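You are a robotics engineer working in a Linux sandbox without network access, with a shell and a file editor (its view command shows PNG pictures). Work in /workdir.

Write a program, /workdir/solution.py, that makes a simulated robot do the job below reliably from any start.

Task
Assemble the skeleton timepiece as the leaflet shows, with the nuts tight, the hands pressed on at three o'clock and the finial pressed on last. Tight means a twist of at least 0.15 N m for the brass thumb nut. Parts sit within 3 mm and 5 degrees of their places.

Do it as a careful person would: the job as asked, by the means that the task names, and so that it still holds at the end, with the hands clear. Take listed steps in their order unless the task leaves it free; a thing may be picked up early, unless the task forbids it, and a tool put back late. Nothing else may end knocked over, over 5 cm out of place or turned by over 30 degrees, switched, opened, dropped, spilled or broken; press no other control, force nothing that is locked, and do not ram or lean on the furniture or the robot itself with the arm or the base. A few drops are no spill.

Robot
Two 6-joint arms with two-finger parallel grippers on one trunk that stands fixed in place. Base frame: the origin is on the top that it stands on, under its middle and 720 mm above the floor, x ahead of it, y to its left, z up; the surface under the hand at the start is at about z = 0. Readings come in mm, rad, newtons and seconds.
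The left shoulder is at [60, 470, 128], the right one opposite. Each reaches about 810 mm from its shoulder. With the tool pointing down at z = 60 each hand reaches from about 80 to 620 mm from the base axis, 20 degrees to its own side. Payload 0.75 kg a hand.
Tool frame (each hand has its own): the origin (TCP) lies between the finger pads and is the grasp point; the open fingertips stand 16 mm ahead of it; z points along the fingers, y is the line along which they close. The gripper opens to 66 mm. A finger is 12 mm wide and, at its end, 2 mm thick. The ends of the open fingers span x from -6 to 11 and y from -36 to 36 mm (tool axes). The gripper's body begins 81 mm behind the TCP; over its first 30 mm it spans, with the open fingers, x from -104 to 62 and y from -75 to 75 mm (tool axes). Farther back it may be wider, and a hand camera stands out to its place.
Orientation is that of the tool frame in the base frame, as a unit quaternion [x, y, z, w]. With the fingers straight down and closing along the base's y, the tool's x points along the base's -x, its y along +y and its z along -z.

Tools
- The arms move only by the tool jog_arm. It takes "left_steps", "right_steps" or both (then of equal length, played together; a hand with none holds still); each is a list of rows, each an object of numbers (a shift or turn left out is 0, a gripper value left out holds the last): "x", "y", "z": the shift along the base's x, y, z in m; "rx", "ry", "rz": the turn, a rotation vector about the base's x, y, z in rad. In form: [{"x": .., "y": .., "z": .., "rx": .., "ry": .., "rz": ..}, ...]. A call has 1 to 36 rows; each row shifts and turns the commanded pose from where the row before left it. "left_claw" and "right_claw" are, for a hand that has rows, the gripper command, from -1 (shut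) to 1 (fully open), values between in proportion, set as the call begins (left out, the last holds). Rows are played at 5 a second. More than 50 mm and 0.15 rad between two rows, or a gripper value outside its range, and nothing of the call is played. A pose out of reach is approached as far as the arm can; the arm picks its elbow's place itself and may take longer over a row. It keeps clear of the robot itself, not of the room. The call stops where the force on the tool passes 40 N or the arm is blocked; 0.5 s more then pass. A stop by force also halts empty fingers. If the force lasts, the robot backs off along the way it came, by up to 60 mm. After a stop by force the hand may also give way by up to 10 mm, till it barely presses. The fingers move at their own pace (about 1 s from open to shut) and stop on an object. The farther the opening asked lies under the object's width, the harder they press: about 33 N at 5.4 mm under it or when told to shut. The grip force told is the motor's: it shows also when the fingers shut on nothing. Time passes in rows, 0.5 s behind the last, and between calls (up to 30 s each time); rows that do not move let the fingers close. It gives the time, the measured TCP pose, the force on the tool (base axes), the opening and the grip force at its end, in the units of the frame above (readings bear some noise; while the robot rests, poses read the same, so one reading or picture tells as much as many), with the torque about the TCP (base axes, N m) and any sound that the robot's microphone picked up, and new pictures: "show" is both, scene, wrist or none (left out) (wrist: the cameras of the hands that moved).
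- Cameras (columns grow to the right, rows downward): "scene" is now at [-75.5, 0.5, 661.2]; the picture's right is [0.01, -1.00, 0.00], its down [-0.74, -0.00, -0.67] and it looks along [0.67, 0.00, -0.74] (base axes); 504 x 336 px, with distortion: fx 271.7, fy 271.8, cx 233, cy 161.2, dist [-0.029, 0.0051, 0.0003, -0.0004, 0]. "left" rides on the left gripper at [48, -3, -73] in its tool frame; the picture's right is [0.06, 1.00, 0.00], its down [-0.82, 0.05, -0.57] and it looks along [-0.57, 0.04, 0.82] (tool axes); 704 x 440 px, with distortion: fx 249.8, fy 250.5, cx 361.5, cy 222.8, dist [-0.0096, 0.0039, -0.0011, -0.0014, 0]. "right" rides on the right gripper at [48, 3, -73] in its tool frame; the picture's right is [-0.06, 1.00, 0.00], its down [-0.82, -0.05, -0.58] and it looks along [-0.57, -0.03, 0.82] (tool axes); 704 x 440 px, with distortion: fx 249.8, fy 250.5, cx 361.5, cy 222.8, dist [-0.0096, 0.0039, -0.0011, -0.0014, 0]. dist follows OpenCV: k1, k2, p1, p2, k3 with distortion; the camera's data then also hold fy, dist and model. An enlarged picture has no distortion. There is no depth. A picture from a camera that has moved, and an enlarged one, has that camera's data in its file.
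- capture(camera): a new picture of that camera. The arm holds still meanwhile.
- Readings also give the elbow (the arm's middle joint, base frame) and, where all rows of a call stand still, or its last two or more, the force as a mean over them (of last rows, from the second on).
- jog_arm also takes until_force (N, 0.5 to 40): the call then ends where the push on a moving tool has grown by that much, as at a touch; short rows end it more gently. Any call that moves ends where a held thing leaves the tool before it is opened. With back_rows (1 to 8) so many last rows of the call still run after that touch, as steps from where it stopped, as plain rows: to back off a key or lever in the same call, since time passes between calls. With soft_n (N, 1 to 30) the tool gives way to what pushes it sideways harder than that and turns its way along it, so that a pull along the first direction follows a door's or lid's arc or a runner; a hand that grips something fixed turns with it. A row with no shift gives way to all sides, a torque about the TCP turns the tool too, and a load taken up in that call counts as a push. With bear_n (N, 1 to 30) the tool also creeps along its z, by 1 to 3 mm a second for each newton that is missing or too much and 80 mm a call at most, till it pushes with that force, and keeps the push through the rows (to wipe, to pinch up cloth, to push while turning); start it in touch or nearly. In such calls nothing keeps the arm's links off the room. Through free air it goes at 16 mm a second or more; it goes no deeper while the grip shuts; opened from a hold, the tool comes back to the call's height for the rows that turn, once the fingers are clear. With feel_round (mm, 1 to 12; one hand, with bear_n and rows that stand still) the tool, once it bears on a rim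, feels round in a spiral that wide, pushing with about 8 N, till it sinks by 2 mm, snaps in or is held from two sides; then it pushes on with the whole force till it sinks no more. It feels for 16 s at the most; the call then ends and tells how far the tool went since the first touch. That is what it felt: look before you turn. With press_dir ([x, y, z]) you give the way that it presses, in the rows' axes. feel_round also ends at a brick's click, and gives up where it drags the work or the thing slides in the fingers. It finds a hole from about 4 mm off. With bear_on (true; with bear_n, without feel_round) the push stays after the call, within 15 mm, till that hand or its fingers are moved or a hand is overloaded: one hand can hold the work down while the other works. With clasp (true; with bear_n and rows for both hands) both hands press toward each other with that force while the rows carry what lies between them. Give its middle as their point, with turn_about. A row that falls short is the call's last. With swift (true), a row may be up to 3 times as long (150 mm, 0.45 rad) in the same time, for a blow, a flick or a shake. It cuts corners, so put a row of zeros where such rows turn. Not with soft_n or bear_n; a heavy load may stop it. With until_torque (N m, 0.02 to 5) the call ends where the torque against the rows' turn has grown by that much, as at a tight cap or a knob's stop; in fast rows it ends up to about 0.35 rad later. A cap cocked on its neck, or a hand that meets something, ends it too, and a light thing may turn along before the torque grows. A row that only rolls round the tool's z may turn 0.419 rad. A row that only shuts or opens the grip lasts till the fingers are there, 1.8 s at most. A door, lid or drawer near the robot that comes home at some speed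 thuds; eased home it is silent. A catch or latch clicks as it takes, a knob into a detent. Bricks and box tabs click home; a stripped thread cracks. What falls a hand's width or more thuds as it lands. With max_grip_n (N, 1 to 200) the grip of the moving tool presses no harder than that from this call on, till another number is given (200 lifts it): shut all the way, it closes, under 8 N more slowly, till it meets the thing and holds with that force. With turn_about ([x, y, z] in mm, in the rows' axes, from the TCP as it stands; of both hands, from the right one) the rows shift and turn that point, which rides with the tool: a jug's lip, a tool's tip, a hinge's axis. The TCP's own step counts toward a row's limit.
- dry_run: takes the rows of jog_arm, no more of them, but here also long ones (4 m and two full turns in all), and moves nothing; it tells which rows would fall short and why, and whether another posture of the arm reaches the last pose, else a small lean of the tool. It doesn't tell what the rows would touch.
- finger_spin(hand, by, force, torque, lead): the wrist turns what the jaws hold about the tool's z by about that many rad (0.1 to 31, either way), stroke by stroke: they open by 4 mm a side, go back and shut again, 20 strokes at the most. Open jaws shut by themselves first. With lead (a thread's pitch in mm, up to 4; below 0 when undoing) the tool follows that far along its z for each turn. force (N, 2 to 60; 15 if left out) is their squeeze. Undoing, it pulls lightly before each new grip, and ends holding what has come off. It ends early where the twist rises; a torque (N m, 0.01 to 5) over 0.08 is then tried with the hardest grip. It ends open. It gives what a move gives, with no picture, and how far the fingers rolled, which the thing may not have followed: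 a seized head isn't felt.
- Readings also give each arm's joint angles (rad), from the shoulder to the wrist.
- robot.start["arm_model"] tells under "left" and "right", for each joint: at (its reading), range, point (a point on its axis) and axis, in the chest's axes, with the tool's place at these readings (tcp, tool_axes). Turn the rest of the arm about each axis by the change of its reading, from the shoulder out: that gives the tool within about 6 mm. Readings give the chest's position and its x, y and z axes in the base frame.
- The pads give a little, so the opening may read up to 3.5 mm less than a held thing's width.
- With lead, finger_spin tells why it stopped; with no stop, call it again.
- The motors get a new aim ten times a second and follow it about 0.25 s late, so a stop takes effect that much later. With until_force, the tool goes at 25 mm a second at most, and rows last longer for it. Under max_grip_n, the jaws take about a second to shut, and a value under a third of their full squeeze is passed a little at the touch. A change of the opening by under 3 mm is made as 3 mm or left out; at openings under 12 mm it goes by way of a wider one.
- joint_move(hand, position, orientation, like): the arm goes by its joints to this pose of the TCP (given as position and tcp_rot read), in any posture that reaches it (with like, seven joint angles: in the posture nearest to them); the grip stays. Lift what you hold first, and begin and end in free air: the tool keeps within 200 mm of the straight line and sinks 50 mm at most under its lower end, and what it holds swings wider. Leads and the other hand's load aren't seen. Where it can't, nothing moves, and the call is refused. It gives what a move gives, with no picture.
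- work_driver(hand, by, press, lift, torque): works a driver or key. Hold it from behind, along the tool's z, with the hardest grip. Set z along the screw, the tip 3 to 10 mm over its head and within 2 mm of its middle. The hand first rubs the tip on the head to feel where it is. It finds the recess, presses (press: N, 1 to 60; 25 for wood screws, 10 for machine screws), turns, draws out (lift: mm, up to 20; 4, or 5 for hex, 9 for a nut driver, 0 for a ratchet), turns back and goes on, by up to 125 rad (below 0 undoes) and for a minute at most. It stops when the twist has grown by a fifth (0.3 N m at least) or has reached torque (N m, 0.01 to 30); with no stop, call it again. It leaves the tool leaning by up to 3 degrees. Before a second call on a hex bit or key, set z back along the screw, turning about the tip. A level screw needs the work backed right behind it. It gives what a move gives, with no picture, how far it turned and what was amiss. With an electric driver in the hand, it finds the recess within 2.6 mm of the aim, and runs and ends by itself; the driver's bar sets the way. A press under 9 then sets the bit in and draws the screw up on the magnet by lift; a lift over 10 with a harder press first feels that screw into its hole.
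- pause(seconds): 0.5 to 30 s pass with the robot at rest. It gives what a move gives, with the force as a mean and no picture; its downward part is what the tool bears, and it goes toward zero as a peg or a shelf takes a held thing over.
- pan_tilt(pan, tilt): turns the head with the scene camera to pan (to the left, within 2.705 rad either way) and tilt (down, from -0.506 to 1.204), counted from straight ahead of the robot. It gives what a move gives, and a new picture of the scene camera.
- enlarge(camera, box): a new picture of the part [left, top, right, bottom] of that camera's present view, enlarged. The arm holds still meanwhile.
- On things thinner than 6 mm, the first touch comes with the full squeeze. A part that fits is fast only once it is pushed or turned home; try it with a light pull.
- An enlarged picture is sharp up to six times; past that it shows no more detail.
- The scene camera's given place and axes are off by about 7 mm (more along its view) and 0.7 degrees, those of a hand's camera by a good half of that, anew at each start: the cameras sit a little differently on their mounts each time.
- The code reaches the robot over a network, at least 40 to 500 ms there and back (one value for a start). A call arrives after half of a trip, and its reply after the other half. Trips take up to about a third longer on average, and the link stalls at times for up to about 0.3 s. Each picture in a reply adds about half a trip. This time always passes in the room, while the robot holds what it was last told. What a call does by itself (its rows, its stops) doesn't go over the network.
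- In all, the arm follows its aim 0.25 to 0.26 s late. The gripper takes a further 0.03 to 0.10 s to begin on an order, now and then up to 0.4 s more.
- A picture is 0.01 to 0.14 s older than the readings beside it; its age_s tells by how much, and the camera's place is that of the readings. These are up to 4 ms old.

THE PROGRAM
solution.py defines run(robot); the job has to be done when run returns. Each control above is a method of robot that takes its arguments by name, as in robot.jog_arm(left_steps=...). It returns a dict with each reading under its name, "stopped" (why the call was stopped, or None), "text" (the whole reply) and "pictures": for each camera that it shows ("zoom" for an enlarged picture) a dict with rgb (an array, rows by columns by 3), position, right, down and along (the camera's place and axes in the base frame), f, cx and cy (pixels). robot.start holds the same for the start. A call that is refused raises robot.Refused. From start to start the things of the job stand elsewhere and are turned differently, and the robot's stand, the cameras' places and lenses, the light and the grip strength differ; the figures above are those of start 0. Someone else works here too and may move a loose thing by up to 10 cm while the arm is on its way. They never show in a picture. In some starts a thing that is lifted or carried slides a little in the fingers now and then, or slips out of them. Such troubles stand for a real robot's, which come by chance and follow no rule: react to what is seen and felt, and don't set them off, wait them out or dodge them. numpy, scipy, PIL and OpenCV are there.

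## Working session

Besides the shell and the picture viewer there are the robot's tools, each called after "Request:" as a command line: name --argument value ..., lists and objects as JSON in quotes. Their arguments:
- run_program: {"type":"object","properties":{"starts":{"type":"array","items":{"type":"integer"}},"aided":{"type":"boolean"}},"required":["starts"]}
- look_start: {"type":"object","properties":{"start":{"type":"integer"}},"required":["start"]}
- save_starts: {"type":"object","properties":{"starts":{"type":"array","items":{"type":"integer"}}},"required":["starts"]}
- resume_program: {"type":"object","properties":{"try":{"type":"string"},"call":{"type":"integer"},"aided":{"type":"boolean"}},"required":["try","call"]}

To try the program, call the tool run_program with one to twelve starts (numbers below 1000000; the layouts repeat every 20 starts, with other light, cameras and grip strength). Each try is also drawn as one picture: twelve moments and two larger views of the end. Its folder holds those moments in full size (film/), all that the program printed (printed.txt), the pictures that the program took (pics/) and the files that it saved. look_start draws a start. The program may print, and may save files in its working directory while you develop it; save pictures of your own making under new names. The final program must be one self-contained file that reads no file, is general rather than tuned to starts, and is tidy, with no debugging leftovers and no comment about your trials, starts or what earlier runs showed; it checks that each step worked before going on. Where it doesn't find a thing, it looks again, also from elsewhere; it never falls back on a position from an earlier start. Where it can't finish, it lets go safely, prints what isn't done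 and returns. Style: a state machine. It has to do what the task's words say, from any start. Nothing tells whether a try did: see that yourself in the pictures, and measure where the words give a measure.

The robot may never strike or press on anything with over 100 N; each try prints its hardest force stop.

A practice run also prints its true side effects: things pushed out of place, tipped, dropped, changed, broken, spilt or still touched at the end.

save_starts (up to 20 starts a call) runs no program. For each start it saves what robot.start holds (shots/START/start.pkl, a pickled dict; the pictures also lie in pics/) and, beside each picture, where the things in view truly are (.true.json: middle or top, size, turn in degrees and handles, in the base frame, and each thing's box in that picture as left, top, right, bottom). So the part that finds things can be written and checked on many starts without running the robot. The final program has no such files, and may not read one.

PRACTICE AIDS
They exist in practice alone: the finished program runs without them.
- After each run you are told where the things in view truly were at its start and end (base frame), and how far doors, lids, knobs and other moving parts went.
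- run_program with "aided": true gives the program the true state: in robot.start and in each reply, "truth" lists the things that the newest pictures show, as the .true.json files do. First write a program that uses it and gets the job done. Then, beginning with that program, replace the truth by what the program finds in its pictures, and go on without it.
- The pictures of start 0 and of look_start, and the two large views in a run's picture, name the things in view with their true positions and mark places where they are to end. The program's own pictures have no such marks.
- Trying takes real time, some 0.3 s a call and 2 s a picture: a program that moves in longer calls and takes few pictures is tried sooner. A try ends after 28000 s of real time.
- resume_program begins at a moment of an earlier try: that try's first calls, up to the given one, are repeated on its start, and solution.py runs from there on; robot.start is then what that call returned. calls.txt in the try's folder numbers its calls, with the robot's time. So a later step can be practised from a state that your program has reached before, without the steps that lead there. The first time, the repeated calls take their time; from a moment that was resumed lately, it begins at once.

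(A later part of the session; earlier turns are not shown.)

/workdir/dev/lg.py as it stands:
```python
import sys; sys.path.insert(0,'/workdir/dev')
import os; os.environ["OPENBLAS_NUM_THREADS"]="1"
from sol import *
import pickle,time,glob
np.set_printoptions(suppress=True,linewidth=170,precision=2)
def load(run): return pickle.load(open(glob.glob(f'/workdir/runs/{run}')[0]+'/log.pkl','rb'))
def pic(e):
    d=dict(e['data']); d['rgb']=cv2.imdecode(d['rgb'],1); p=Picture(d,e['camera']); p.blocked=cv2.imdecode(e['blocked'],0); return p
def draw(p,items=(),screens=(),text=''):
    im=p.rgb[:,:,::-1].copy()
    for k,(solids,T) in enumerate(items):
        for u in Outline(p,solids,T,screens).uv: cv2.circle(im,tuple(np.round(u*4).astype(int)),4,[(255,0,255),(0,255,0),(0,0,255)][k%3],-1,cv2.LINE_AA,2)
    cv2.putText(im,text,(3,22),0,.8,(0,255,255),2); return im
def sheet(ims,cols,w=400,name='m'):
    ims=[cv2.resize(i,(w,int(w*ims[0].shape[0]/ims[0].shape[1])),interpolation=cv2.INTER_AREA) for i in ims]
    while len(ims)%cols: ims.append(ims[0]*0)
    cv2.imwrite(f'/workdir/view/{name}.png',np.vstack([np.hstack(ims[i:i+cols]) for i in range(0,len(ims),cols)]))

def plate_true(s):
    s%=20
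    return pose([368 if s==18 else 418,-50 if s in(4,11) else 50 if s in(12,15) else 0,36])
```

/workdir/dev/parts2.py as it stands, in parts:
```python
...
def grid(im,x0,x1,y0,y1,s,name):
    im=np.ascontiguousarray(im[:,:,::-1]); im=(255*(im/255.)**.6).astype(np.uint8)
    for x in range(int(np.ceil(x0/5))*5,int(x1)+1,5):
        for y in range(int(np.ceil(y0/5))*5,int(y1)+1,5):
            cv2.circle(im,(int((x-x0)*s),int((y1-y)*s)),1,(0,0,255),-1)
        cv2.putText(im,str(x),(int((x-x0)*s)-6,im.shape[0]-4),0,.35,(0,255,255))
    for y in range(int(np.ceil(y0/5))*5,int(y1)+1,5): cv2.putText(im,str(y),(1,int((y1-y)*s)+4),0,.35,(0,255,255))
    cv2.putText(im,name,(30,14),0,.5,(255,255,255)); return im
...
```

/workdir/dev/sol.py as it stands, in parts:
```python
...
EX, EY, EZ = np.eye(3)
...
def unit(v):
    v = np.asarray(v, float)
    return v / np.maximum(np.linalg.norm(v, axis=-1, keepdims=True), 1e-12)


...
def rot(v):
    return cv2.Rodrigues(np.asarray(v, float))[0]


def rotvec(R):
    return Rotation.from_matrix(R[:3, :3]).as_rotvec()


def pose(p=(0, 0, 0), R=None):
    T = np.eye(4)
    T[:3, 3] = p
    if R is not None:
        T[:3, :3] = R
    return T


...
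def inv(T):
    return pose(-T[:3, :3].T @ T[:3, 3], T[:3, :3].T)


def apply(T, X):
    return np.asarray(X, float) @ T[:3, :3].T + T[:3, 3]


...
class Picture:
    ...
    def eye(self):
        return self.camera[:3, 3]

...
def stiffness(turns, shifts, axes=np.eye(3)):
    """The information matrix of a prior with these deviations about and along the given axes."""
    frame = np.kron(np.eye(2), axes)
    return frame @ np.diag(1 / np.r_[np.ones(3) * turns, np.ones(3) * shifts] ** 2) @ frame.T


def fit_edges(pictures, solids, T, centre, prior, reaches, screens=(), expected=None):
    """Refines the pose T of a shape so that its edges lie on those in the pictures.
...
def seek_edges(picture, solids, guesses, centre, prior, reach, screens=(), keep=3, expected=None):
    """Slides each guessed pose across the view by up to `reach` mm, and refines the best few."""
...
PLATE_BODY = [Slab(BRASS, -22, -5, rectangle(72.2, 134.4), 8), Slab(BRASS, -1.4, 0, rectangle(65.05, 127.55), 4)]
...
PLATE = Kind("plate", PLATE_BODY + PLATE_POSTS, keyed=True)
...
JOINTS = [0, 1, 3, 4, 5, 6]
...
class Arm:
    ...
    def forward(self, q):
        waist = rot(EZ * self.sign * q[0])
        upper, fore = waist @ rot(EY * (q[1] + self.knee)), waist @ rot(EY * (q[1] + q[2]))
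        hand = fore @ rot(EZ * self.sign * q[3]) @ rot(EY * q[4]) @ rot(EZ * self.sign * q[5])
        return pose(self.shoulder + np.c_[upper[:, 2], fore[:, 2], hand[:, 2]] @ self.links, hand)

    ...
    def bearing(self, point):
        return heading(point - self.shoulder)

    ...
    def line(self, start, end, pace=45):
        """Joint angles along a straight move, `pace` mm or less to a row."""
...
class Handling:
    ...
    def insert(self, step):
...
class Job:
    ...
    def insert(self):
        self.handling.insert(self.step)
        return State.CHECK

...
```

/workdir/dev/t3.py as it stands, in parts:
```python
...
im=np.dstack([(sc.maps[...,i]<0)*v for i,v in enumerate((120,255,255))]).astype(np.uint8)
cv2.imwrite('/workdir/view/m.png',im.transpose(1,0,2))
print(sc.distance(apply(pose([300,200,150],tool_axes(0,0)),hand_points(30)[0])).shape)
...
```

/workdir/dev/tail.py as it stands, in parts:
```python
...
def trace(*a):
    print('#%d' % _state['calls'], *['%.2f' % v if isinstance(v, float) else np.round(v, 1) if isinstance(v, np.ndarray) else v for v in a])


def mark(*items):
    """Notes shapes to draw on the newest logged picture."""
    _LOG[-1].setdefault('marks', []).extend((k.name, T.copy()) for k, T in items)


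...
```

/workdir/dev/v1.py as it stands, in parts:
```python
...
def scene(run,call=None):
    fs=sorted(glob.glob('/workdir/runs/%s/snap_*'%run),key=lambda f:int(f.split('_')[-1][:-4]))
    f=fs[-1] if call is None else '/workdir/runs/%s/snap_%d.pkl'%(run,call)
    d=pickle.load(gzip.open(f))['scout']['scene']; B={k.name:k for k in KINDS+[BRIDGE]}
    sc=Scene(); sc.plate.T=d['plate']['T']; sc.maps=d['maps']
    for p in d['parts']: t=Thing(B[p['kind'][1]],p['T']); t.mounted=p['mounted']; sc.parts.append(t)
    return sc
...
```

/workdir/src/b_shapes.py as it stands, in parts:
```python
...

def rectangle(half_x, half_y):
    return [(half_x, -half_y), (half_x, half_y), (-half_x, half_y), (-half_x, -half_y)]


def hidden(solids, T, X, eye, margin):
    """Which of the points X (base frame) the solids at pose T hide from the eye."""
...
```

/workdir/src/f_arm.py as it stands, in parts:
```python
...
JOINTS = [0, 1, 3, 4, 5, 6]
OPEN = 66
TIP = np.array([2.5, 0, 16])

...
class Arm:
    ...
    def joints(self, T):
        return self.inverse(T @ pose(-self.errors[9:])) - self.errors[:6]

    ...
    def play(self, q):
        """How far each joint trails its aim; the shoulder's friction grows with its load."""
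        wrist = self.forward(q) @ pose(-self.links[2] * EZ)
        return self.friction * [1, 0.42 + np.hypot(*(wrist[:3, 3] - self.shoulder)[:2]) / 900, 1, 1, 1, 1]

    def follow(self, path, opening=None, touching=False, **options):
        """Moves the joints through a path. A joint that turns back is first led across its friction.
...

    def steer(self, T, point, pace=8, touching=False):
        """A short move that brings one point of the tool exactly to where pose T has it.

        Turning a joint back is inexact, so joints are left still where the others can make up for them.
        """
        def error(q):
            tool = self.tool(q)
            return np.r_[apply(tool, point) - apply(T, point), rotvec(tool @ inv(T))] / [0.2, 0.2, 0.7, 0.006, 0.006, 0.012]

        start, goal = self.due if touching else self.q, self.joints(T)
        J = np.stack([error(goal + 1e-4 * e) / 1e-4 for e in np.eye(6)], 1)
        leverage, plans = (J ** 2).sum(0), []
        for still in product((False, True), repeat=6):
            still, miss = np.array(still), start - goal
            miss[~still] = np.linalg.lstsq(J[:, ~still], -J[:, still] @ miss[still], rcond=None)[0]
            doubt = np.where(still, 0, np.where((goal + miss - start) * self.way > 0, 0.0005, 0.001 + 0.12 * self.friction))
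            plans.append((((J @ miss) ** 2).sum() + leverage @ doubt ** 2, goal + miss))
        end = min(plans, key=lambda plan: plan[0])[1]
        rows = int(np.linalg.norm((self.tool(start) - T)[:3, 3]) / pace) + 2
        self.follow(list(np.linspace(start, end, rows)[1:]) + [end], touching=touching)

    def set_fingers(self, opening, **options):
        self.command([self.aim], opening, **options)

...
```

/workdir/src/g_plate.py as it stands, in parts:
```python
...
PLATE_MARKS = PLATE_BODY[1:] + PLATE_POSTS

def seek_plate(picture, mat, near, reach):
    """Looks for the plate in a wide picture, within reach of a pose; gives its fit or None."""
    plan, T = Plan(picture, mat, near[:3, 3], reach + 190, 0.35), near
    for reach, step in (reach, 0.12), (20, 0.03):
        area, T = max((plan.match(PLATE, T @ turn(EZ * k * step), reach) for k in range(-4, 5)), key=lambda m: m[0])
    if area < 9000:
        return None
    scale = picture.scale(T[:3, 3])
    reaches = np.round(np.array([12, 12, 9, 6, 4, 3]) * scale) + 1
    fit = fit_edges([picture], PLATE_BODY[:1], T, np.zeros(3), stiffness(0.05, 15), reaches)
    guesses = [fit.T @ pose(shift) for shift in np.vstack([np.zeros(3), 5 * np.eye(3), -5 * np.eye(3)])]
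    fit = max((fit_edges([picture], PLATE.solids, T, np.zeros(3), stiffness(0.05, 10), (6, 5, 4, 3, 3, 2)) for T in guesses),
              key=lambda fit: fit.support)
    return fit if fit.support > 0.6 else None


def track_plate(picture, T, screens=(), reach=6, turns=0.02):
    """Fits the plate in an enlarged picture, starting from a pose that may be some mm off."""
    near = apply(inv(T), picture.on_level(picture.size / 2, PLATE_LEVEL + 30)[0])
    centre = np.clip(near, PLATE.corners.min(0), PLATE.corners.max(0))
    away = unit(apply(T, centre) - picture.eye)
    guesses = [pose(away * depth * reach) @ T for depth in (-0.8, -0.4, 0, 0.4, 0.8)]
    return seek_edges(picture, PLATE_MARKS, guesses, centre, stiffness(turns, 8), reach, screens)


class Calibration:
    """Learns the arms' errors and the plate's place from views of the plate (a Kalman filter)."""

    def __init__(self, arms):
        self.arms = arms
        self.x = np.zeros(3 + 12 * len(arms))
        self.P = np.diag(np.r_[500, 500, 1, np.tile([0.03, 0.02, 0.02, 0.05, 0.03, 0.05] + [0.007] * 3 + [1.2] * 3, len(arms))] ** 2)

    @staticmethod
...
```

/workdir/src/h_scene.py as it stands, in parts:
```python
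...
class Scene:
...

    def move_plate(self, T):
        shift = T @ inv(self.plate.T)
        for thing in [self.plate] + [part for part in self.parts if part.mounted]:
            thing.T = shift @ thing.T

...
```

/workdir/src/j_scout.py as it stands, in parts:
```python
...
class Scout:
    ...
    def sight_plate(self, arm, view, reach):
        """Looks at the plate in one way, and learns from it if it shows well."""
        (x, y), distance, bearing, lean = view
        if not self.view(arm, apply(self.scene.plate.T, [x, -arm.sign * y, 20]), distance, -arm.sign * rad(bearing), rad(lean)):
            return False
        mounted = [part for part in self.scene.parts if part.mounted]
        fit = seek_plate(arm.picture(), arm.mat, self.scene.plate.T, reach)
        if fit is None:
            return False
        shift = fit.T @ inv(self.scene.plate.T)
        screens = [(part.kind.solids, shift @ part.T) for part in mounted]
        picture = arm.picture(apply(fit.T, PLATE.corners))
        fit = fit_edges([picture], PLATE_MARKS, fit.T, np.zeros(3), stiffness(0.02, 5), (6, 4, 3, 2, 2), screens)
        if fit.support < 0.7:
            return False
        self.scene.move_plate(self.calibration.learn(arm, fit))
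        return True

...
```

```bash
cd /workdir; cat > /tmp/a.py <<'E'
import sys; sys.path.insert(0,'/workdir/dev')
from lg import *
np.set_printoptions(precision=1)
out,d=pickle.load(open('/workdir/runs/019_start3/ik.pkl','rb'))
arm=object.__new__(Arm); arm.__dict__.update(d)
def tau(e):
    q=e['q']; T=arm.forward(q)
    J=np.stack([np.r_[(arm.forward(q+1e-5*v)-T)[:3,3]/1e-2, rotvec(arm.forward(q+1e-5*v)@inv(T))/1e-5] for v in np.eye(6)],1)
    return J.T@np.r_[e['F'],e['M']]
T0=arm.forward(out[0]['aim']); b=arm.bearing(T0[:3,3]); R=rot(EZ*b)
p=out[0]
for e in out:
    print('%-8s'%e['tag'],'%.1f'%(e['t']-p['t']),'aim',(arm.forward(e['aim'])-T0)[:3,3]@R,'at',(arm.forward(e['q'])-arm.forward(out[0]['q']))[:3,3]@R,'lag',(e['aim']-e['q'])*1e3,'tau',np.round(tau(e)*100).astype(int)); p=e
E
python /tmp/a.py | sed 's/  */ /g'
```

```text
start 0.0 aim [0. 0. 0.] at [0. 0. 0.] lag [ -6.5 -8.7 -20.6 1.1 1.1 -6.2] tau [ -2 157 361 -5 316 7]
big -6 1.0 aim [-6. -0. -0.] at [ -3.8 -0.7 -10.8] lag [ -4.7 -35. -7.8 -0.8 0.1 -7.1] tau [ 75 -109 -426 23 -393 9]
zero 1.1 aim [-6. -0. 0.] at [ -3.8 -0.8 -10.7] lag [ -4.6 -34.6 -8.1 -0.9 0. -6.9] tau [ 40 -159 -437 14 -378 10]
zero 1.1 aim [-6. -0. -0.] at [ -4. -0.9 -10.6] lag [ -4.3 -33.8 -9.3 -0.9 0.4 -6.7] tau [ 21 -124 -407 2 -365 9]
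zero 1.1 aim [-6. -0. -0.] at [ -4.1 -1. -10.4] lag [ -4.2 -33.4 -9.2 -0.9 -0. -6.6] tau [ 66 -94 -388 22 -364 9]
big 6 1.0 aim [-0. -0. 0.] at [-0.9 -1. -0.2] lag [ -4.1 -2. -33.5 -0.9 8. -6.5] tau [ 72 223 452 22 371 5]
zero 1.2 aim [-0. -0. 0.] at [-0.8 -1. -0.1] lag [ -4. -2.5 -32.2 -0.9 7.2 -6.4] tau [ 8 161 397 -1 346 6]
zero 1.1 aim [-0. -0. 0.] at [-0.7 -1. 0. ] lag [ -4. -3.5 -30.1 -0.9 6.1 -6.4] tau [-27 190 398 -7 332 8]
zero 1.1 aim [-0. -0. 0.] at [-0.5 -1.2 0. ] lag [ -4. -2. -33. -0.1 9.3 -6.4] tau [ 17 138 350 7 307 10]
big -3 1.0 aim [-3. -0. 0.] at [-0.8 -1.3 -4. ] lag [ -4.1 -20.4 -12.7 1. 4.9 -6.5] tau [ 18 -143 -255 6 -198 8]
zero 1.2 aim [-3. -0. 0.] at [-0.9 -1.4 -4. ] lag [ -4. -20. -13.6 0.9 5.2 -6.4] tau [ -58 -120 -230 -23 -184 6]
zero 1.1 aim [-3. -0. 0.] at [-1. -1.5 -4. ] lag [ -3.6 -21.8 -10.1 0.1 1.7 -6. ] tau [ 22 -175 -240 8 -164 7]
zero 1.0 aim [-3. -0. 0.] at [-0.9 -1.5 -4.1] lag [ -3.5 -22.2 -9.7 0.1 1.7 -5.8] tau [ 27 -89 -190 9 -158 6]
big 3 1.1 aim [-0. -0. 0.] at [-0.1 -1.8 0.3] lag [ -2.9 -4.8 -26.9 -0.3 6. -5.3] tau [ -4 201 445 -1 380 4]
zero 1.1 aim [-0. -0. 0.] at [ 0.2 -1.8 0.5] lag [ -2.7 -9.1 -18.3 -1. -0.1 -6.9] tau [-22 289 467 -6 354 7]
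zero 1.1 aim [-0. -0. 0.] at [ 0.2 -1.8 0.5] lag [ -2.5 -9.5 -17.5 -1. -0.5 -6.8] tau [-11 227 419 -2 337 3]
zero 1.1 aim [-0. -0. 0.] at [ 0.4 -1.8 0.6] lag [ -2.5 -10.5 -15.3 -1. -1.6 -6.7] tau [-13 172 380 -2 327 5]
long -6 2.4 aim [-6. -0. 0.] at [ -3.5 -2. -11.1] lag [ -3. -37.3 -4.5 0.7 -1.7 -5.4] tau [ 25 -86 -397 5 -378 6]
zero 1.1 aim [-6. -0. 0.] at [ -3.6 -2. -11. ] lag [ -2.9 -36.9 -4.9 0.7 -1.7 -5.3] tau [ 33 -74 -377 14 -362 9]
long 6 2.5 aim [-0. -0. 0.] at [-0.1 -2.3 -0.5] lag [ -1.6 -6.4 -26.4 -1.1 5.4 -5.9] tau [-23 229 422 -9 336 9]
zero 1.1 aim [-0. -0. 0.] at [-0.1 -2.4 -0.5] lag [ -1.5 -6.9 -25.6 -1.2 5.1 -5.8] tau [ 30 242 423 9 330 9]
jm -6 0.9 aim [-6. -0. 0.] at [ -3.1 -2.3 -11.4] lag [ -1.8 -38.7 -3. -1.3 -0.9 -4.2] tau [ 13 -181 -490 7 -427 5]
zero 1.1 aim [-6. -0. 0.] at [ -3.2 -2.3 -10.9] lag [ -1.8 -38.1 -2.5 -1.3 -2.1 -4.2] tau [ 16 -89 -405 4 -385 7]
jm 6 1.0 aim [-0. -0. 0.] at [-0.4 -2.5 0. ] lag [ -1.4 -5. -27.5 -1.2 5. -5.6] tau [-40 222 446 -12 369 5]
zero 1.1 aim [-0. -0. 0.] at [-0.3 -2.5 -0.2] lag [ -1.4 -5.7 -26.7 -1.2 5. -5.6] tau [ 8 247 435 1 341 3]
jm -3 0.9 aim [-3. -0. 0.] at [-0.2 -2.7 -2.5] lag [ -1. -24. -1.3 -1.2 -2.1 -5.2] tau [ 21 -145 -276 8 -218 8]
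zero 1.0 aim [-3. -0. 0.] at [-0.2 -2.7 -2.6] lag [ -1. -24. -1.7 -1.2 -1.8 -5.2] tau [ -1 -166 -291 0 -221 9]
jm 3 1.0 aim [-0. -0. 0.] at [ 0.2 -2.6 0.5] lag [ -1.2 -9.4 -17.7 -1.2 -0.3 -5.5] tau [ 58 207 437 21 369 9]
zero 1.0 aim [-0. -0. 0.] at [ 0.4 -2.6 0.7] lag [ -1.2 -10.5 -15.1 -1.2 -1.9 -5.5] tau [-16 206 430 -5 363 9]
U -0.4 1.1 aim [-0.4 -0. 0. ] at [ 0.5 -2.7 0.7] lag [ -1. -14. -8.6 -1.3 -4.8 -5.2] tau [-31 -7 117 -12 143 7]
U -0.4 1.1 aim [-0.8 -0. 0. ] at [ 0.5 -2.7 0.6] lag [ -1. -16.6 -4.3 -1.3 -6.6 -5.2] tau [ -28 -106 -85 -11 -28 1]
U -0.4 1.1 aim [-1.2 -0. 0. ] at [ 0.6 -3. 0.5] lag [ -0.7 -17.6 -3. -0.5 -5. -4.9] tau [ -4 -86 -171 -6 -137 1]
U -0.4 1.1 aim [-1.6 -0. 0. ] at [ 0.6 -2.7 -1.1] lag [ -1. -21.5 -1.1 -1.3 -4.8 -5.2] tau [ -16 -197 -285 -7 -200 5]
U -0.4 1.1 aim [-2. -0. 0.] at [ 0.6 -2.8 -1.2] lag [ -0.8 -23.5 2.2 -1.3 -6.1 -5.1] tau [ 21 -65 -147 11 -129 3]
U -0.4 1.0 aim [-2.4 -0. 0. ] at [ 0. -2.9 -4.6] lag [ -0.9 -23.6 -8.7 -0.4 2.2 -3.3] tau [ -1 -195 -354 -1 -276 2]
U -0.4 1.1 aim [-2.8 -0. 0. ] at [-0.1 -2.9 -4.7] lag [ -1. -25.2 -6.2 -0.4 1.3 -3.3] tau [ 32 -170 -326 7 -259 -2]
U -0.4 1.1 aim [-3.2 -0. 0. ] at [-0.8 -2.7 -6. ] lag [ -1.5 -28.5 -4.1 0.1 -1.9 -5.7] tau [ -3 -214 -414 0 -332 4]
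U -0.4 1.0 aim [-3.6 -0. 0. ] at [-1.4 -2.9 -8.4] lag [ -0.5 -30.3 -8.5 -1.7 0.6 -2.9] tau [ 45 -165 -411 16 -355 4]
U 0.4 1.1 aim [-3.2 -0. 0. ] at [-1.4 -2.9 -8.3] lag [ -0.5 -27.8 -12.6 -1.7 2.2 -2.9] tau [ -1 -91 -325 -3 -299 3]
U 0.4 1.2 aim [-2.8 -0. 0. ] at [-2. -2.9 -8.2] lag [ -0.8 -24.7 -17.7 -0.6 1.5 -3.2] tau [-32 217 161 -17 47 2]
U 0.4 1.0 aim [-2.4 -0. 0. ] at [-2. -3. -7.9] lag [ -0.7 -22.7 -20.2 -0.7 2.1 -3.1] tau [ 6 229 290 6 185 3]
U 0.4 1.1 aim [-2. -0. 0.] at [-2. -3. -7.6] lag [ -1. -18.1 -27.8 0.2 6.9 -3.4] tau [ 11 194 249 0 159 -1]
U 0.4 1.1 aim [-1.6 -0. 0. ] at [-1. -2.7 -4.3] lag [ -1.3 -18. -17.3 -0. 0.8 -3.7] tau [ 28 184 329 8 256 5]
U 0.4 1.1 aim [-1.2 -0. 0. ] at [-0.8 -2.9 -2.6] lag [ -1.1 -17.4 -12.7 -0.1 -4.4 -3.4] tau [-19 273 423 -9 314 2]
U 0.4 1.1 aim [-0.8 -0. 0. ] at [-0.7 -2.9 -2.4] lag [ -0.7 -12.5 -21.3 -1.2 1.8 -3.1] tau [-15 253 387 -9 281 1]
U 0.4 1.1 aim [-0.4 -0. 0. ] at [ 0. -3. 0.6] lag [ -0.3 -10.8 -14.9 -1.5 -1.9 -2.7] tau [-47 168 380 -14 329 4]
U 0.4 1.1 aim [-0. -0. 0.] at [ 0.1 -3. 0.7] lag [ -0.4 -8.7 -18.4 -1.5 -0.5 -2.8] tau [ 7 184 358 4 295 1]
V -0.4 1.0 aim [ 0. -0.4 0. ] at [ 0.2 -3. 0.7] lag [ -1.1 -9.6 -16.7 -1.4 -1.2 -3.5] tau [ 23 230 374 7 285 0]
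V -0.4 1.1 aim [ 0. -0.8 0. ] at [ 0.7 -3.1 1.1] lag [ -1.7 -13.1 -9. -1.2 -5.5 -4.1] tau [-19 138 319 -4 282 5]
V -0.4 1.1 aim [ 0. -1.2 0. ] at [ 0.8 -3. 1.2] lag [ -2.6 -13.6 -7.6 -1.1 -6.2 -5. ] tau [ 17 5 125 5 146 4]
V -0.4 1.1 aim [ 0. -1.6 0. ] at [ 0.9 -3. 1.1] lag [ -3.7 -11.9 -11.3 0.1 -2.4 -7.8] tau [57 25 83 19 86 8]
V -0.4 1.1 aim [ 0. -2. 0.] at [ 1.2 -3.1 1. ] lag [ -4.1 -13.5 -8.7 -0.1 -3.3 -5.6] tau [ 13 -55 -18 5 19 11]
V -0.4 1.1 aim [ 0. -2.4 0. ] at [ 1.1 -3.2 0.9] lag [ -4.7 -13. -10.1 0.1 -2.5 -6.2] tau [ 61 -13 18 20 34 9]
V -0.4 1.0 aim [ 0. -2.8 0. ] at [ 1.2 -3.3 0.8] lag [ -5.3 -13.3 -9.8 0.2 -2.5 -6.8] tau [ 31 -31 -9 9 15 9]
V -0.4 1.1 aim [ 0. -3.2 0. ] at [ 1.1 -3.5 0.6] lag [ -5.6 -12.6 -11.7 0.3 -1.2 -7.2] tau [ 64 -95 -27 21 31 6]
V -0.4 1.1 aim [ 0. -3.6 0. ] at [ 1.2 -3.6 0.5] lag [ -6.2 -13. -11.4 0.4 -1.2 -7.8] tau [ 15 -34 28 2 60 7]
V 0.4 1.1 aim [ 0. -3.2 0. ] at [ 1.2 -3.7 0.3] lag [ -5.2 -12.8 -12.3 0.2 -0.4 -6.8] tau [ 21 -60 -1 7 41 9]
V 0.4 1.1 aim [ 0. -2.8 0. ] at [ 1.1 -3.8 0.2] lag [ -4.4 -12.3 -13.6 0. 0.4 -5.9] tau [ 83 -34 24 26 55 9]
V 0.4 1.0 aim [ 0. -2.4 0. ] at [ 1.2 -3.8 0.1] lag [ -3.5 -12.7 -13.2 -0.1 0.4 -5. ] tau [ 32 -55 -5 7 32 9]
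V 0.4 1.1 aim [ 0. -2. 0.] at [ 1.2 -4.1 -0.1] lag [ -2.2 -12.5 -14.2 -0.4 1.2 -3.8] tau [50 -4 16 17 27 8]
V 0.4 1.1 aim [ 0. -1.6 0. ] at [ 1.8 -4.2 -0.3] lag [ -1.2 -10.7 -18.7 -0.8 8.3 -2.8] tau [ 12 -208 -261 6 -167 6]
V 0.4 1.1 aim [ 0. -1.2 0. ] at [ 1.2 -4.2 -0.5] lag [ -0.4 -15.4 -10.2 -1.4 -2. -2.7] tau [ 23 48 137 10 127 5]
V 0.4 1.0 aim [ 0. -0.8 0. ] at [ 1.2 -4.2 -0.5] lag [ 0.4 -15.4 -10.1 -1.6 -2. -2. ] tau [ 17 56 143 6 130 3]
V 0.4 1.1 aim [ 0. -0.4 0. ] at [ 1.3 -4.3 -0.5] lag [ 1.2 -15.8 -9.3 -1.8 -2.4 -1.1] tau [ 8 14 116 4 123 4]
V 0.4 1.1 aim [-0. -0. 0.] at [ 1.3 -4.3 -0.5] lag [ 1.7 -13.2 -14.3 -1.1 2. 0.1] tau [ -9 65 180 -4 167 -1]
Z -0.4 1.1 aim [-0. -0. -1.2] at [ 1.5 -4.3 -0.6] lag [ 1.7 -15.2 -7. -1.1 -3.3 0.2] tau [40 7 32 14 39 2]
Z -0.4 1.1 aim [-0. -0. -2.4] at [ 2.1 -4.1 -0.1] lag [ 1.5 -15. -2.2 -1.4 -3.9 -0.1] tau [ 14 -91 -67 5 -17 1]
Z -0.4 1.0 aim [-0. -0. -3.6] at [ 2.7 -4. -0.4] lag [ 1.1 -17.6 5.3 -0.5 -7. -0.4] tau [ -41 -175 -187 -13 -104 -3]
Z -0.4 1.1 aim [-0. -0. -4.8] at [ 2.3 -3.9 -4.2] lag [ 1.1 -15.5 -6.9 -1.3 1.4 -0.5] tau [ 37 -223 -278 10 -176 -3]
Z -0.4 1.1 aim [-0. -0. -6.] at [ 1.9 -4. -7.9] lag [ 1.5 -19.7 -7. -1.8 -0.9 -0.9] tau [ -15 -151 -197 -8 -128 -1]
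Z -0.4 1.1 aim [-0. -0. -7.2] at [ 1.8 -3.9 -8. ] lag [ 1.4 -20.1 -2.6 -1.8 -4.9 -1. ] tau [ -17 -108 -197 -8 -153 -1]
Z -0.4 1.1 aim [-0. -0. -8.4] at [ 2.1 -4.1 -8.6] lag [ 1.4 -19.8 -1.2 -1.1 -4.5 -0.2] tau [ -21 -153 -253 -7 -186 -3]
Z -0.4 1.1 aim [-0. -0. -9.6] at [ 2.4 -4.1 -8.8] lag [ 1.1 -20. 2.2 -0.3 -5.9 -0.4] tau [ 27 -189 -242 7 -152 -4]
Z -0.4 1.0 aim [ -0. -0. -10.8] at [ 2.7 -4.2 -11. ] lag [ 1.2 -21.8 2.1 -0.3 -4. -0.3] tau [ -29 -148 -242 -12 -176 -3]
Z 0.4 1.1 aim [-0. -0. -9.6] at [ 1.8 -4.1 -12.5] lag [ 0.9 -20.3 -9. 0.1 1.1 -1.4] tau [ -4 18 -30 -2 -46 -3]
Z 0.4 1.1 aim [-0. -0. -8.4] at [ 1.6 -4. -12.5] lag [ 1.1 -20.5 -12.5 -0.7 2.9 -1.3] tau [-14 23 -42 -2 -66 -1]
Z 0.4 1.1 aim [-0. -0. -7.2] at [ 0.5 -3.9 -12.8] lag [ 1.1 -20.7 -16.5 -1.2 0.8 -1.3] tau [ -7 100 168 -3 123 -1]
Z 0.4 1.1 aim [-0. -0. -6.] at [ -0. -3.9 -11.9] lag [ 0.8 -20.1 -18.4 -0.3 -0.6 0.2] tau [ 1 220 329 -1 231 -2]
Z 0.4 1.1 aim [-0. -0. -4.8] at [ -0.2 -3.9 -10.8] lag [ 1.4 -17.9 -22.8 -2.2 2.4 0.9] tau [-18 215 317 -8 222 0]
Z 0.4 1.1 aim [-0. -0. -3.6] at [ 0.3 -3.9 -8. ] lag [ 1.1 -18.7 -16.1 -1.2 -1.5 -1.3] tau [-14 228 345 -5 248 -3]
Z 0.4 1.1 aim [-0. -0. -2.4] at [ 0.3 -4. -6.3] lag [ 1.6 -15.8 -20. -2.4 2.1 -0.8] tau [ -7 229 373 -2 279 0]
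Z 0.4 1.1 aim [-0. -0. -1.2] at [ 0.2 -4. -4.3] lag [ 1.6 -15.1 -18.6 -2.4 -0. -0.8] tau [-15 295 414 -7 288 0]
Z 0.4 1.1 aim [-0. -0. 0.] at [ 0.1 -4. -4. ] lag [ 1.6 -13.3 -25. -2.3 4.5 -0.8] tau [ -6 222 375 0 288 4]
jmU -0.4 0.9 aim [-0.4 -0. 0. ] at [ 0.2 -4. -3.9] lag [ 1.6 -16.9 -18. -2.3 1.2 -0.8] tau [-17 -9 19 -5 29 2]
jmU -0.4 0.9 aim [-0.8 -0. 0. ] at [ 0.2 -4. -3.9] lag [ 1.6 -19.6 -13.2 -2.3 -1. -0.8] tau [ 27 52 6 11 -19 -4]
jmU -0.4 0.9 aim [-1.2 -0. 0. ] at [ 0.2 -4. -3.8] lag [ 1.6 -22.2 -8. -2.3 -3.5 -0.8] tau [ -7 -41 -39 -6 -16 -4]
jmU -0.4 0.9 aim [-1.6 -0. 0. ] at [ 0.6 -4. -3.9] lag [ 1. -22.8 -7.8 -0.7 0.5 -1.3] tau [ 40 -191 -325 9 -248 -4]
jmU -0.4 0.9 aim [-2. -0. 0.] at [ 0.6 -4. -4. ] lag [ 1. -25.3 -3.6 -0.7 -1.2 -1.3] tau [ 44 -184 -331 16 -259 0]
jmU -0.4 0.9 aim [-2.4 -0. 0. ] at [ 0.5 -3.9 -4. ] lag [ 0.9 -27.4 0.2 -0.7 -2.9 -1.5] tau [ -92 -119 -281 -33 -241 -5]
jmU -0.4 0.9 aim [-2.8 -0. 0. ] at [ 0.3 -3.8 -7.2] lag [ 0.9 -34.6 3.2 -1.2 -5.1 -1.4] tau [ -41 -154 -374 -13 -324 3]
jmU 0.4 0.9 aim [-2.4 -0. 0. ] at [ 0.3 -3.9 -7.2] lag [ 1.1 -31.6 -2.2 -1.2 -2.6 -1.3] tau [ 19 -135 -340 8 -297 2]
jmU 0.4 0.8 aim [-2. -0. 0.] at [ 0.3 -3.9 -7.2] lag [ 1.1 -29. -6.8 -1.2 -0.6 -1.3] tau [ -9 0 -107 -5 -124 -7]
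jmU 0.4 0.9 aim [-1.6 -0. 0. ] at [ 0.2 -3.8 -7.1] lag [ 0.9 -26.1 -11.8 -1.2 1.5 -1.4] tau [ -35 -43 -105 -13 -96 -3]
jmU 0.4 0.9 aim [-1.2 -0. 0. ] at [-1. -3.9 -6.8] lag [ 0.6 -19.4 -22.8 -0.1 3.1 -1.7] tau [ 3 228 317 1 216 -1]
jmU 0.4 0.9 aim [-0.8 -0. 0. ] at [-0.9 -3.8 -6.5] lag [ 0.5 -17.4 -25.3 -0.1 3.7 -1.9] tau [-11 219 291 -6 192 -1]
jmU 0.4 0.9 aim [-0.4 -0. 0. ] at [-0.6 -3.9 -5.9] lag [ 1.1 -14. -29.7 -1.2 7.4 -1.4] tau [ -6 291 373 1 243 1]
jmU 0.4 0.9 aim [-0. -0. 0.] at [-0.4 -3.8 -5.4] lag [ 0.9 -13.1 -29.8 -1.2 6.5 -1.5] tau [-43 196 311 -17 229 -7]
```

```bash
cd /workdir; cat > /tmp/a.py <<'E'
import sys; sys.path.insert(0,'/workdir/dev')
from lg import *
import matplotlib; matplotlib.use('Agg'); import matplotlib.pyplot as plt
out,d=pickle.load(open('/workdir/runs/019_start3/ik.pkl','rb'))
A=np.array([e['aim'] for e in out]); Q=np.array([e['q'] for e in out]); J=np.array([e['j'] for e in out])[:,JOINTS]
f,ax=plt.subplots(4,1,figsize=(16,11))
for a,k in zip(ax,(0,1,2,4)):
    for X,n in (A,'aim'),(Q,'q from pose'),(J,'told'): a.plot((X[:,k]-A[0,k])*1e3,'.-',label=n)
    a.grid(); a.legend()
plt.tight_layout(); plt.savefig('/workdir/view/m.png',dpi=90)
E
python /tmp/a.py
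```

```text
Traceback (most recent call last):
  File "/tmp/a.py", line 3, in <module>
    import matplotlib; matplotlib.use('Agg'); import matplotlib.pyplot as plt
    ^^^^^^^^^^^^^^^^^
ModuleNotFoundError: No module named 'matplotlib'
```

```bash
cd /workdir; cat > dev/plot.py <<'E'
import numpy as np, cv2
def plot(panels,name='m',w=1500,h=250):
    ims=[]
    for title,series in panels:
        im=np.full((h,w,3),255,np.uint8); lo=min(np.min(s) for s in series); hi=max(np.max(s) for s in series)+1e-9
        y=lambda v:int(h-12-(v-lo)/(hi-lo)*(h-30)); st=10**np.floor(np.log10((hi-lo)/2.5))
        for g in np.arange(np.ceil(lo/st)*st,hi,st):
            cv2.line(im,(0,y(g)),(w,y(g)),(225,225,225)); cv2.putText(im,'%g'%round(g,3),(2,y(g)),0,.35,(0,0,0))
        for s,c in zip(series,[(0,0,0),(0,0,255),(255,0,0),(0,160,0),(200,0,200),(0,160,200)]):
            P=[(int(40+i*(w-50)/max(len(s)-1,1)),y(v)) for i,v in enumerate(s)]
            cv2.polylines(im,[np.array(P)],False,c,1,cv2.LINE_AA)
            for p in P: cv2.circle(im,p,2,c,-1)
        cv2.putText(im,title,(50,14),0,.5,(0,0,0)); ims.append(im)
    cv2.imwrite(f'/workdir/view/{name}.png',np.vstack(ims))
E
cat > /tmp/a.py <<'E'
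import sys; sys.path.insert(0,'/workdir/dev')
from lg import *
from plot import plot
out,d=pickle.load(open('/workdir/runs/019_start3/ik.pkl','rb'))
A=np.array([e['aim'] for e in out]); Q=np.array([e['q'] for e in out]); J=np.array([e['j'] for e in out])[:,JOINTS]
plot([('joint %d: aim black, from pose red, told blue'%k,[(X[:,k]-A[0,k])*1e3 for X in (A,Q,J)]) for k in (0,1,2,4)])
E
python /tmp/a.py
```

```text
(no output)
```

View /workdir/view/m.png

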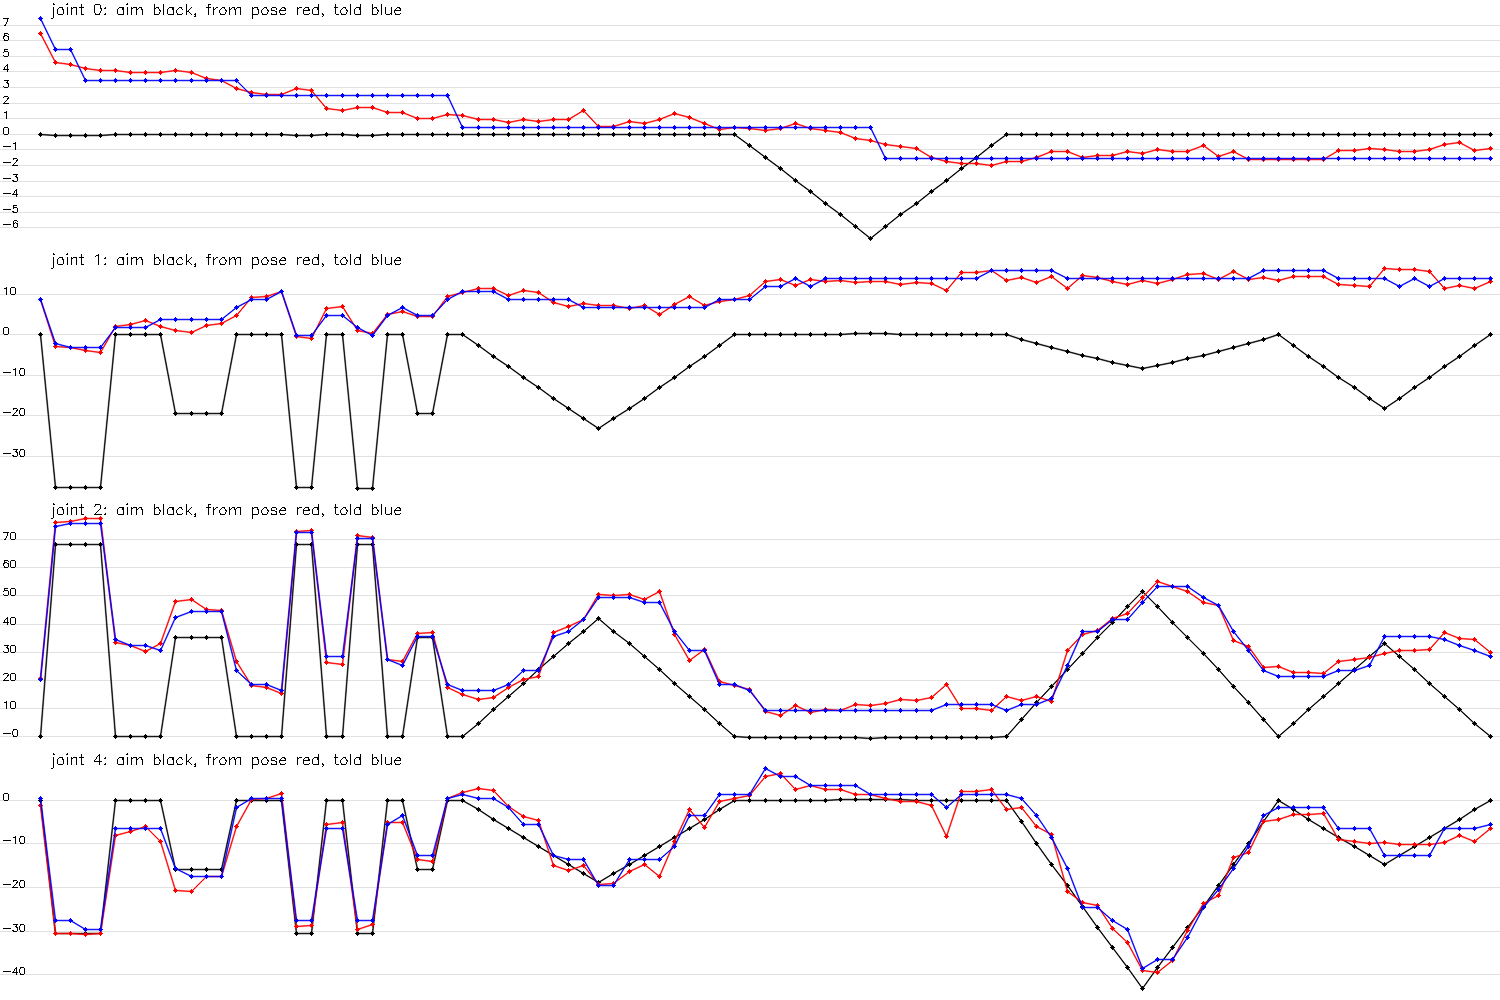

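```bash
cd /workdir
python - <<'E'
import re
def sub(f,a,b):
    s=open(f).read(); assert s.count(a)==1,(f,a,s.count(a)); open(f,'w').write(s.replace(a,b))
sub('src/b_shapes.py','''def rectangle(''','''class Mounted:
    """A part at pose T, as a solid of the plate's shape. It has some play there, so few of its edges are used."""
    colour = None

    def __init__(self, solids, T):
        self.solids, self.T = solids, T

    def edges(self, eye):
        found = [edge for solid in self.solids if solid.colour is not None for edge in solid.edges(apply(inv(self.T), eye))]
        return [(apply(self.T, X[::3]), tangents[::3] @ self.T[:3, :3].T) for X, tangents in found]

    def hides(self, X, eye, margin):
        return hidden(self.solids, self.T, X, eye, margin)


def rectangle(''')
s=open('src/g_plate.py').read()
a=s.index('def track_plate'); b=s.index('class Calibration')
s=s[:a]+'''class Tracker:
    """Follows the plate, with what is mounted on it, through one arm's pictures taken near one post."""

    def __init__(self, arm, shape, T, tip):
        self.arm, self.shape, self.T, self.tip = arm, shape, T, tip
        self.doubt, self.tool = np.linalg.inv(stiffness(0.02, 4)), None

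    def update(self, picture, screens):
        tool = self.arm.tool()
        gone = 0 if self.tool is None else np.linalg.norm((tool - self.tool)[:3, 3]) + 60 * np.linalg.norm(rotvec(tool @ inv(self.tool)))
        doubt = self.doubt + np.linalg.inv(stiffness(0.004, 0.5 + 0.025 * gone))
        reach = min(3 * np.sqrt(doubt.diagonal()[3:].max()), 12)
        away = unit(apply(self.T, self.tip) - picture.eye)
        guesses = [pose(away * depth) @ self.T for depth in (np.arange(-7, 8, 3.5) if reach > 6 else [0])]
        fit = seek_edges(picture, self.shape, guesses, self.tip, np.linalg.inv(doubt), reach, screens, 3, self.T)
        trace('plate', fit.support, fit.count, apply(fit.T, self.tip) - apply(self.T, self.tip), np.degrees(rotvec(fit.T))); mark((PLATE, fit.T))  #dev
        if fit.support > 0.42:
            self.T, self.tool, self.doubt = fit.T, tool, np.linalg.inv(np.linalg.inv(doubt) + fit.information / 3)
        return fit.support > 0.42


'''+s[b:]
open('src/g_plate.py','w').write(s)
sub('src/h_scene.py','''    def move_plate(''','''    def assembly(self):
        """The shape of the plate with what is mounted on it."""
        return PLATE_MARKS + [Mounted(part.kind.solids, inv(self.plate.T) @ part.T) for part in self.parts if part.mounted]

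    def move_plate(''')
sub('src/j_scout.py','''        mounted = [part for part in self.scene.parts if part.mounted]
        fit = seek_plate(arm.picture(), arm.mat, self.scene.plate.T, reach)
        if fit is None:
            return False
        shift = fit.T @ inv(self.scene.plate.T)
        screens = [(part.kind.solids, shift @ part.T) for part in mounted]
        picture = arm.picture(apply(fit.T, PLATE.corners))
        fit = fit_edges([picture], PLATE_MARKS, fit.T, np.zeros(3), stiffness(0.02, 5), (6, 4, 3, 2, 2), screens)
''','''        shape = self.scene.assembly()
        fit = seek_plate(arm.picture(), arm.mat, shape, self.scene.plate.T, reach)
        if fit is None:
            return False
        picture = arm.picture(apply(fit.T, PLATE.corners))
        fit = fit_edges([picture], shape, fit.T, np.zeros(3), stiffness(0.02, 5), (6, 4, 3, 2, 2))
''')
sub('src/g_plate.py','def seek_plate(picture, mat, near, reach):','def seek_plate(picture, mat, shape, near, reach):')
sub('src/g_plate.py','fit_edges([picture], PLATE.solids, T,','fit_edges([picture], PLATE_BODY[:1] + shape, T,')
s=open('src/f_arm.py').read()
a=s.index('    def steer('); b=s.index('    def set_fingers')
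s=s[:a]+'''    def steer(self, T, points, slack=1.0, touching=False):
        """A short move that brings some points of the tool to where pose T has them, in height within the slack.

        The big joints move in jerks, so they are left at ease where the others can make up for them.
        """
        def error(q):
            tool = self.tool(q)
            miss = (apply(tool, points) - apply(T, points)) / [0.2, 0.2, slack]
            return np.r_[miss.ravel(), rotvec(tool @ inv(T)) / [0.004, 0.004, 0.012]]

        start, goal = self.due if touching else self.q, self.joints(T)
        J = np.stack([error(goal + 1e-4 * e) / 1e-4 for e in np.eye(6)], 1)
        risk, plans = ((J * JERKS) ** 2).sum(0), []
        for still in product((False, True), repeat=6):
            still, miss = np.array(still), start - goal
            miss[~still] = np.linalg.lstsq(J[:, ~still], -J[:, still] @ miss[still], rcond=None)[0]
            plans.append((((J @ miss) ** 2).sum() + risk[~still].sum(), goal + miss))
        self.ease_to(start, min(plans, key=lambda plan: plan[0])[1], touching)

    def sink(self, depth, point, touching=False):
        """Lowers a point of the tool by the shoulder alone, which keeps it closely in line."""
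        start, shoulder = self.due if touching else self.q, np.eye(6)[1]
        rate = (apply(self.tool(start), point) - apply(self.tool(start + 1e-4 * shoulder), point))[2] / 1e-4
        self.ease_to(start, start + shoulder * depth / rate, touching)

    def ease_to(self, start, end, touching):
        """Moves some joints gently, and takes the strain off the others so that they don't creep."""
        still = np.abs(end - start) < 1e-9
        self.aim = self.aim - still * self.way * self.play(start)
        self.way = ~still * self.way
        rows = int(np.linalg.norm((self.tool(start) - self.tool(end))[:3, 3]) / 5) + 2
        self.follow(list(np.linspace(start, end, rows)[1:]) + [end], touching=touching)

'''+s[b:]
s=s.replace('''OPEN = 66
''','''JERKS = np.array([1.5, 3, 5, 1, 1, 1.5]) / 1000
OPEN = 66
''')
open('src/f_arm.py','w').write(s)
E
grep -n "self.aim" src/f_arm.py
```

```text
110:        rows, before = [], self.forward(self.aim)
119:        self.aim = aims[-1]
128:        self.aim, self.due, self.sure, self.way = self.q.copy(), self.q.copy(), False, np.zeros(6)
132:        T = self.forward(self.aim)
133:        self.note(self.robot.joint_move(hand=self.side, position=T[:3, 3].tolist(), like=np.insert(self.aim, 2, 0).tolist(),
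147:        aims, aim, q = [], self.aim, self.due if touching else self.q
213:        self.aim = self.aim - still * self.way * self.play(start)
219:        self.command([self.aim], opening, **options)
223:        here, lags = self.aim, []
```

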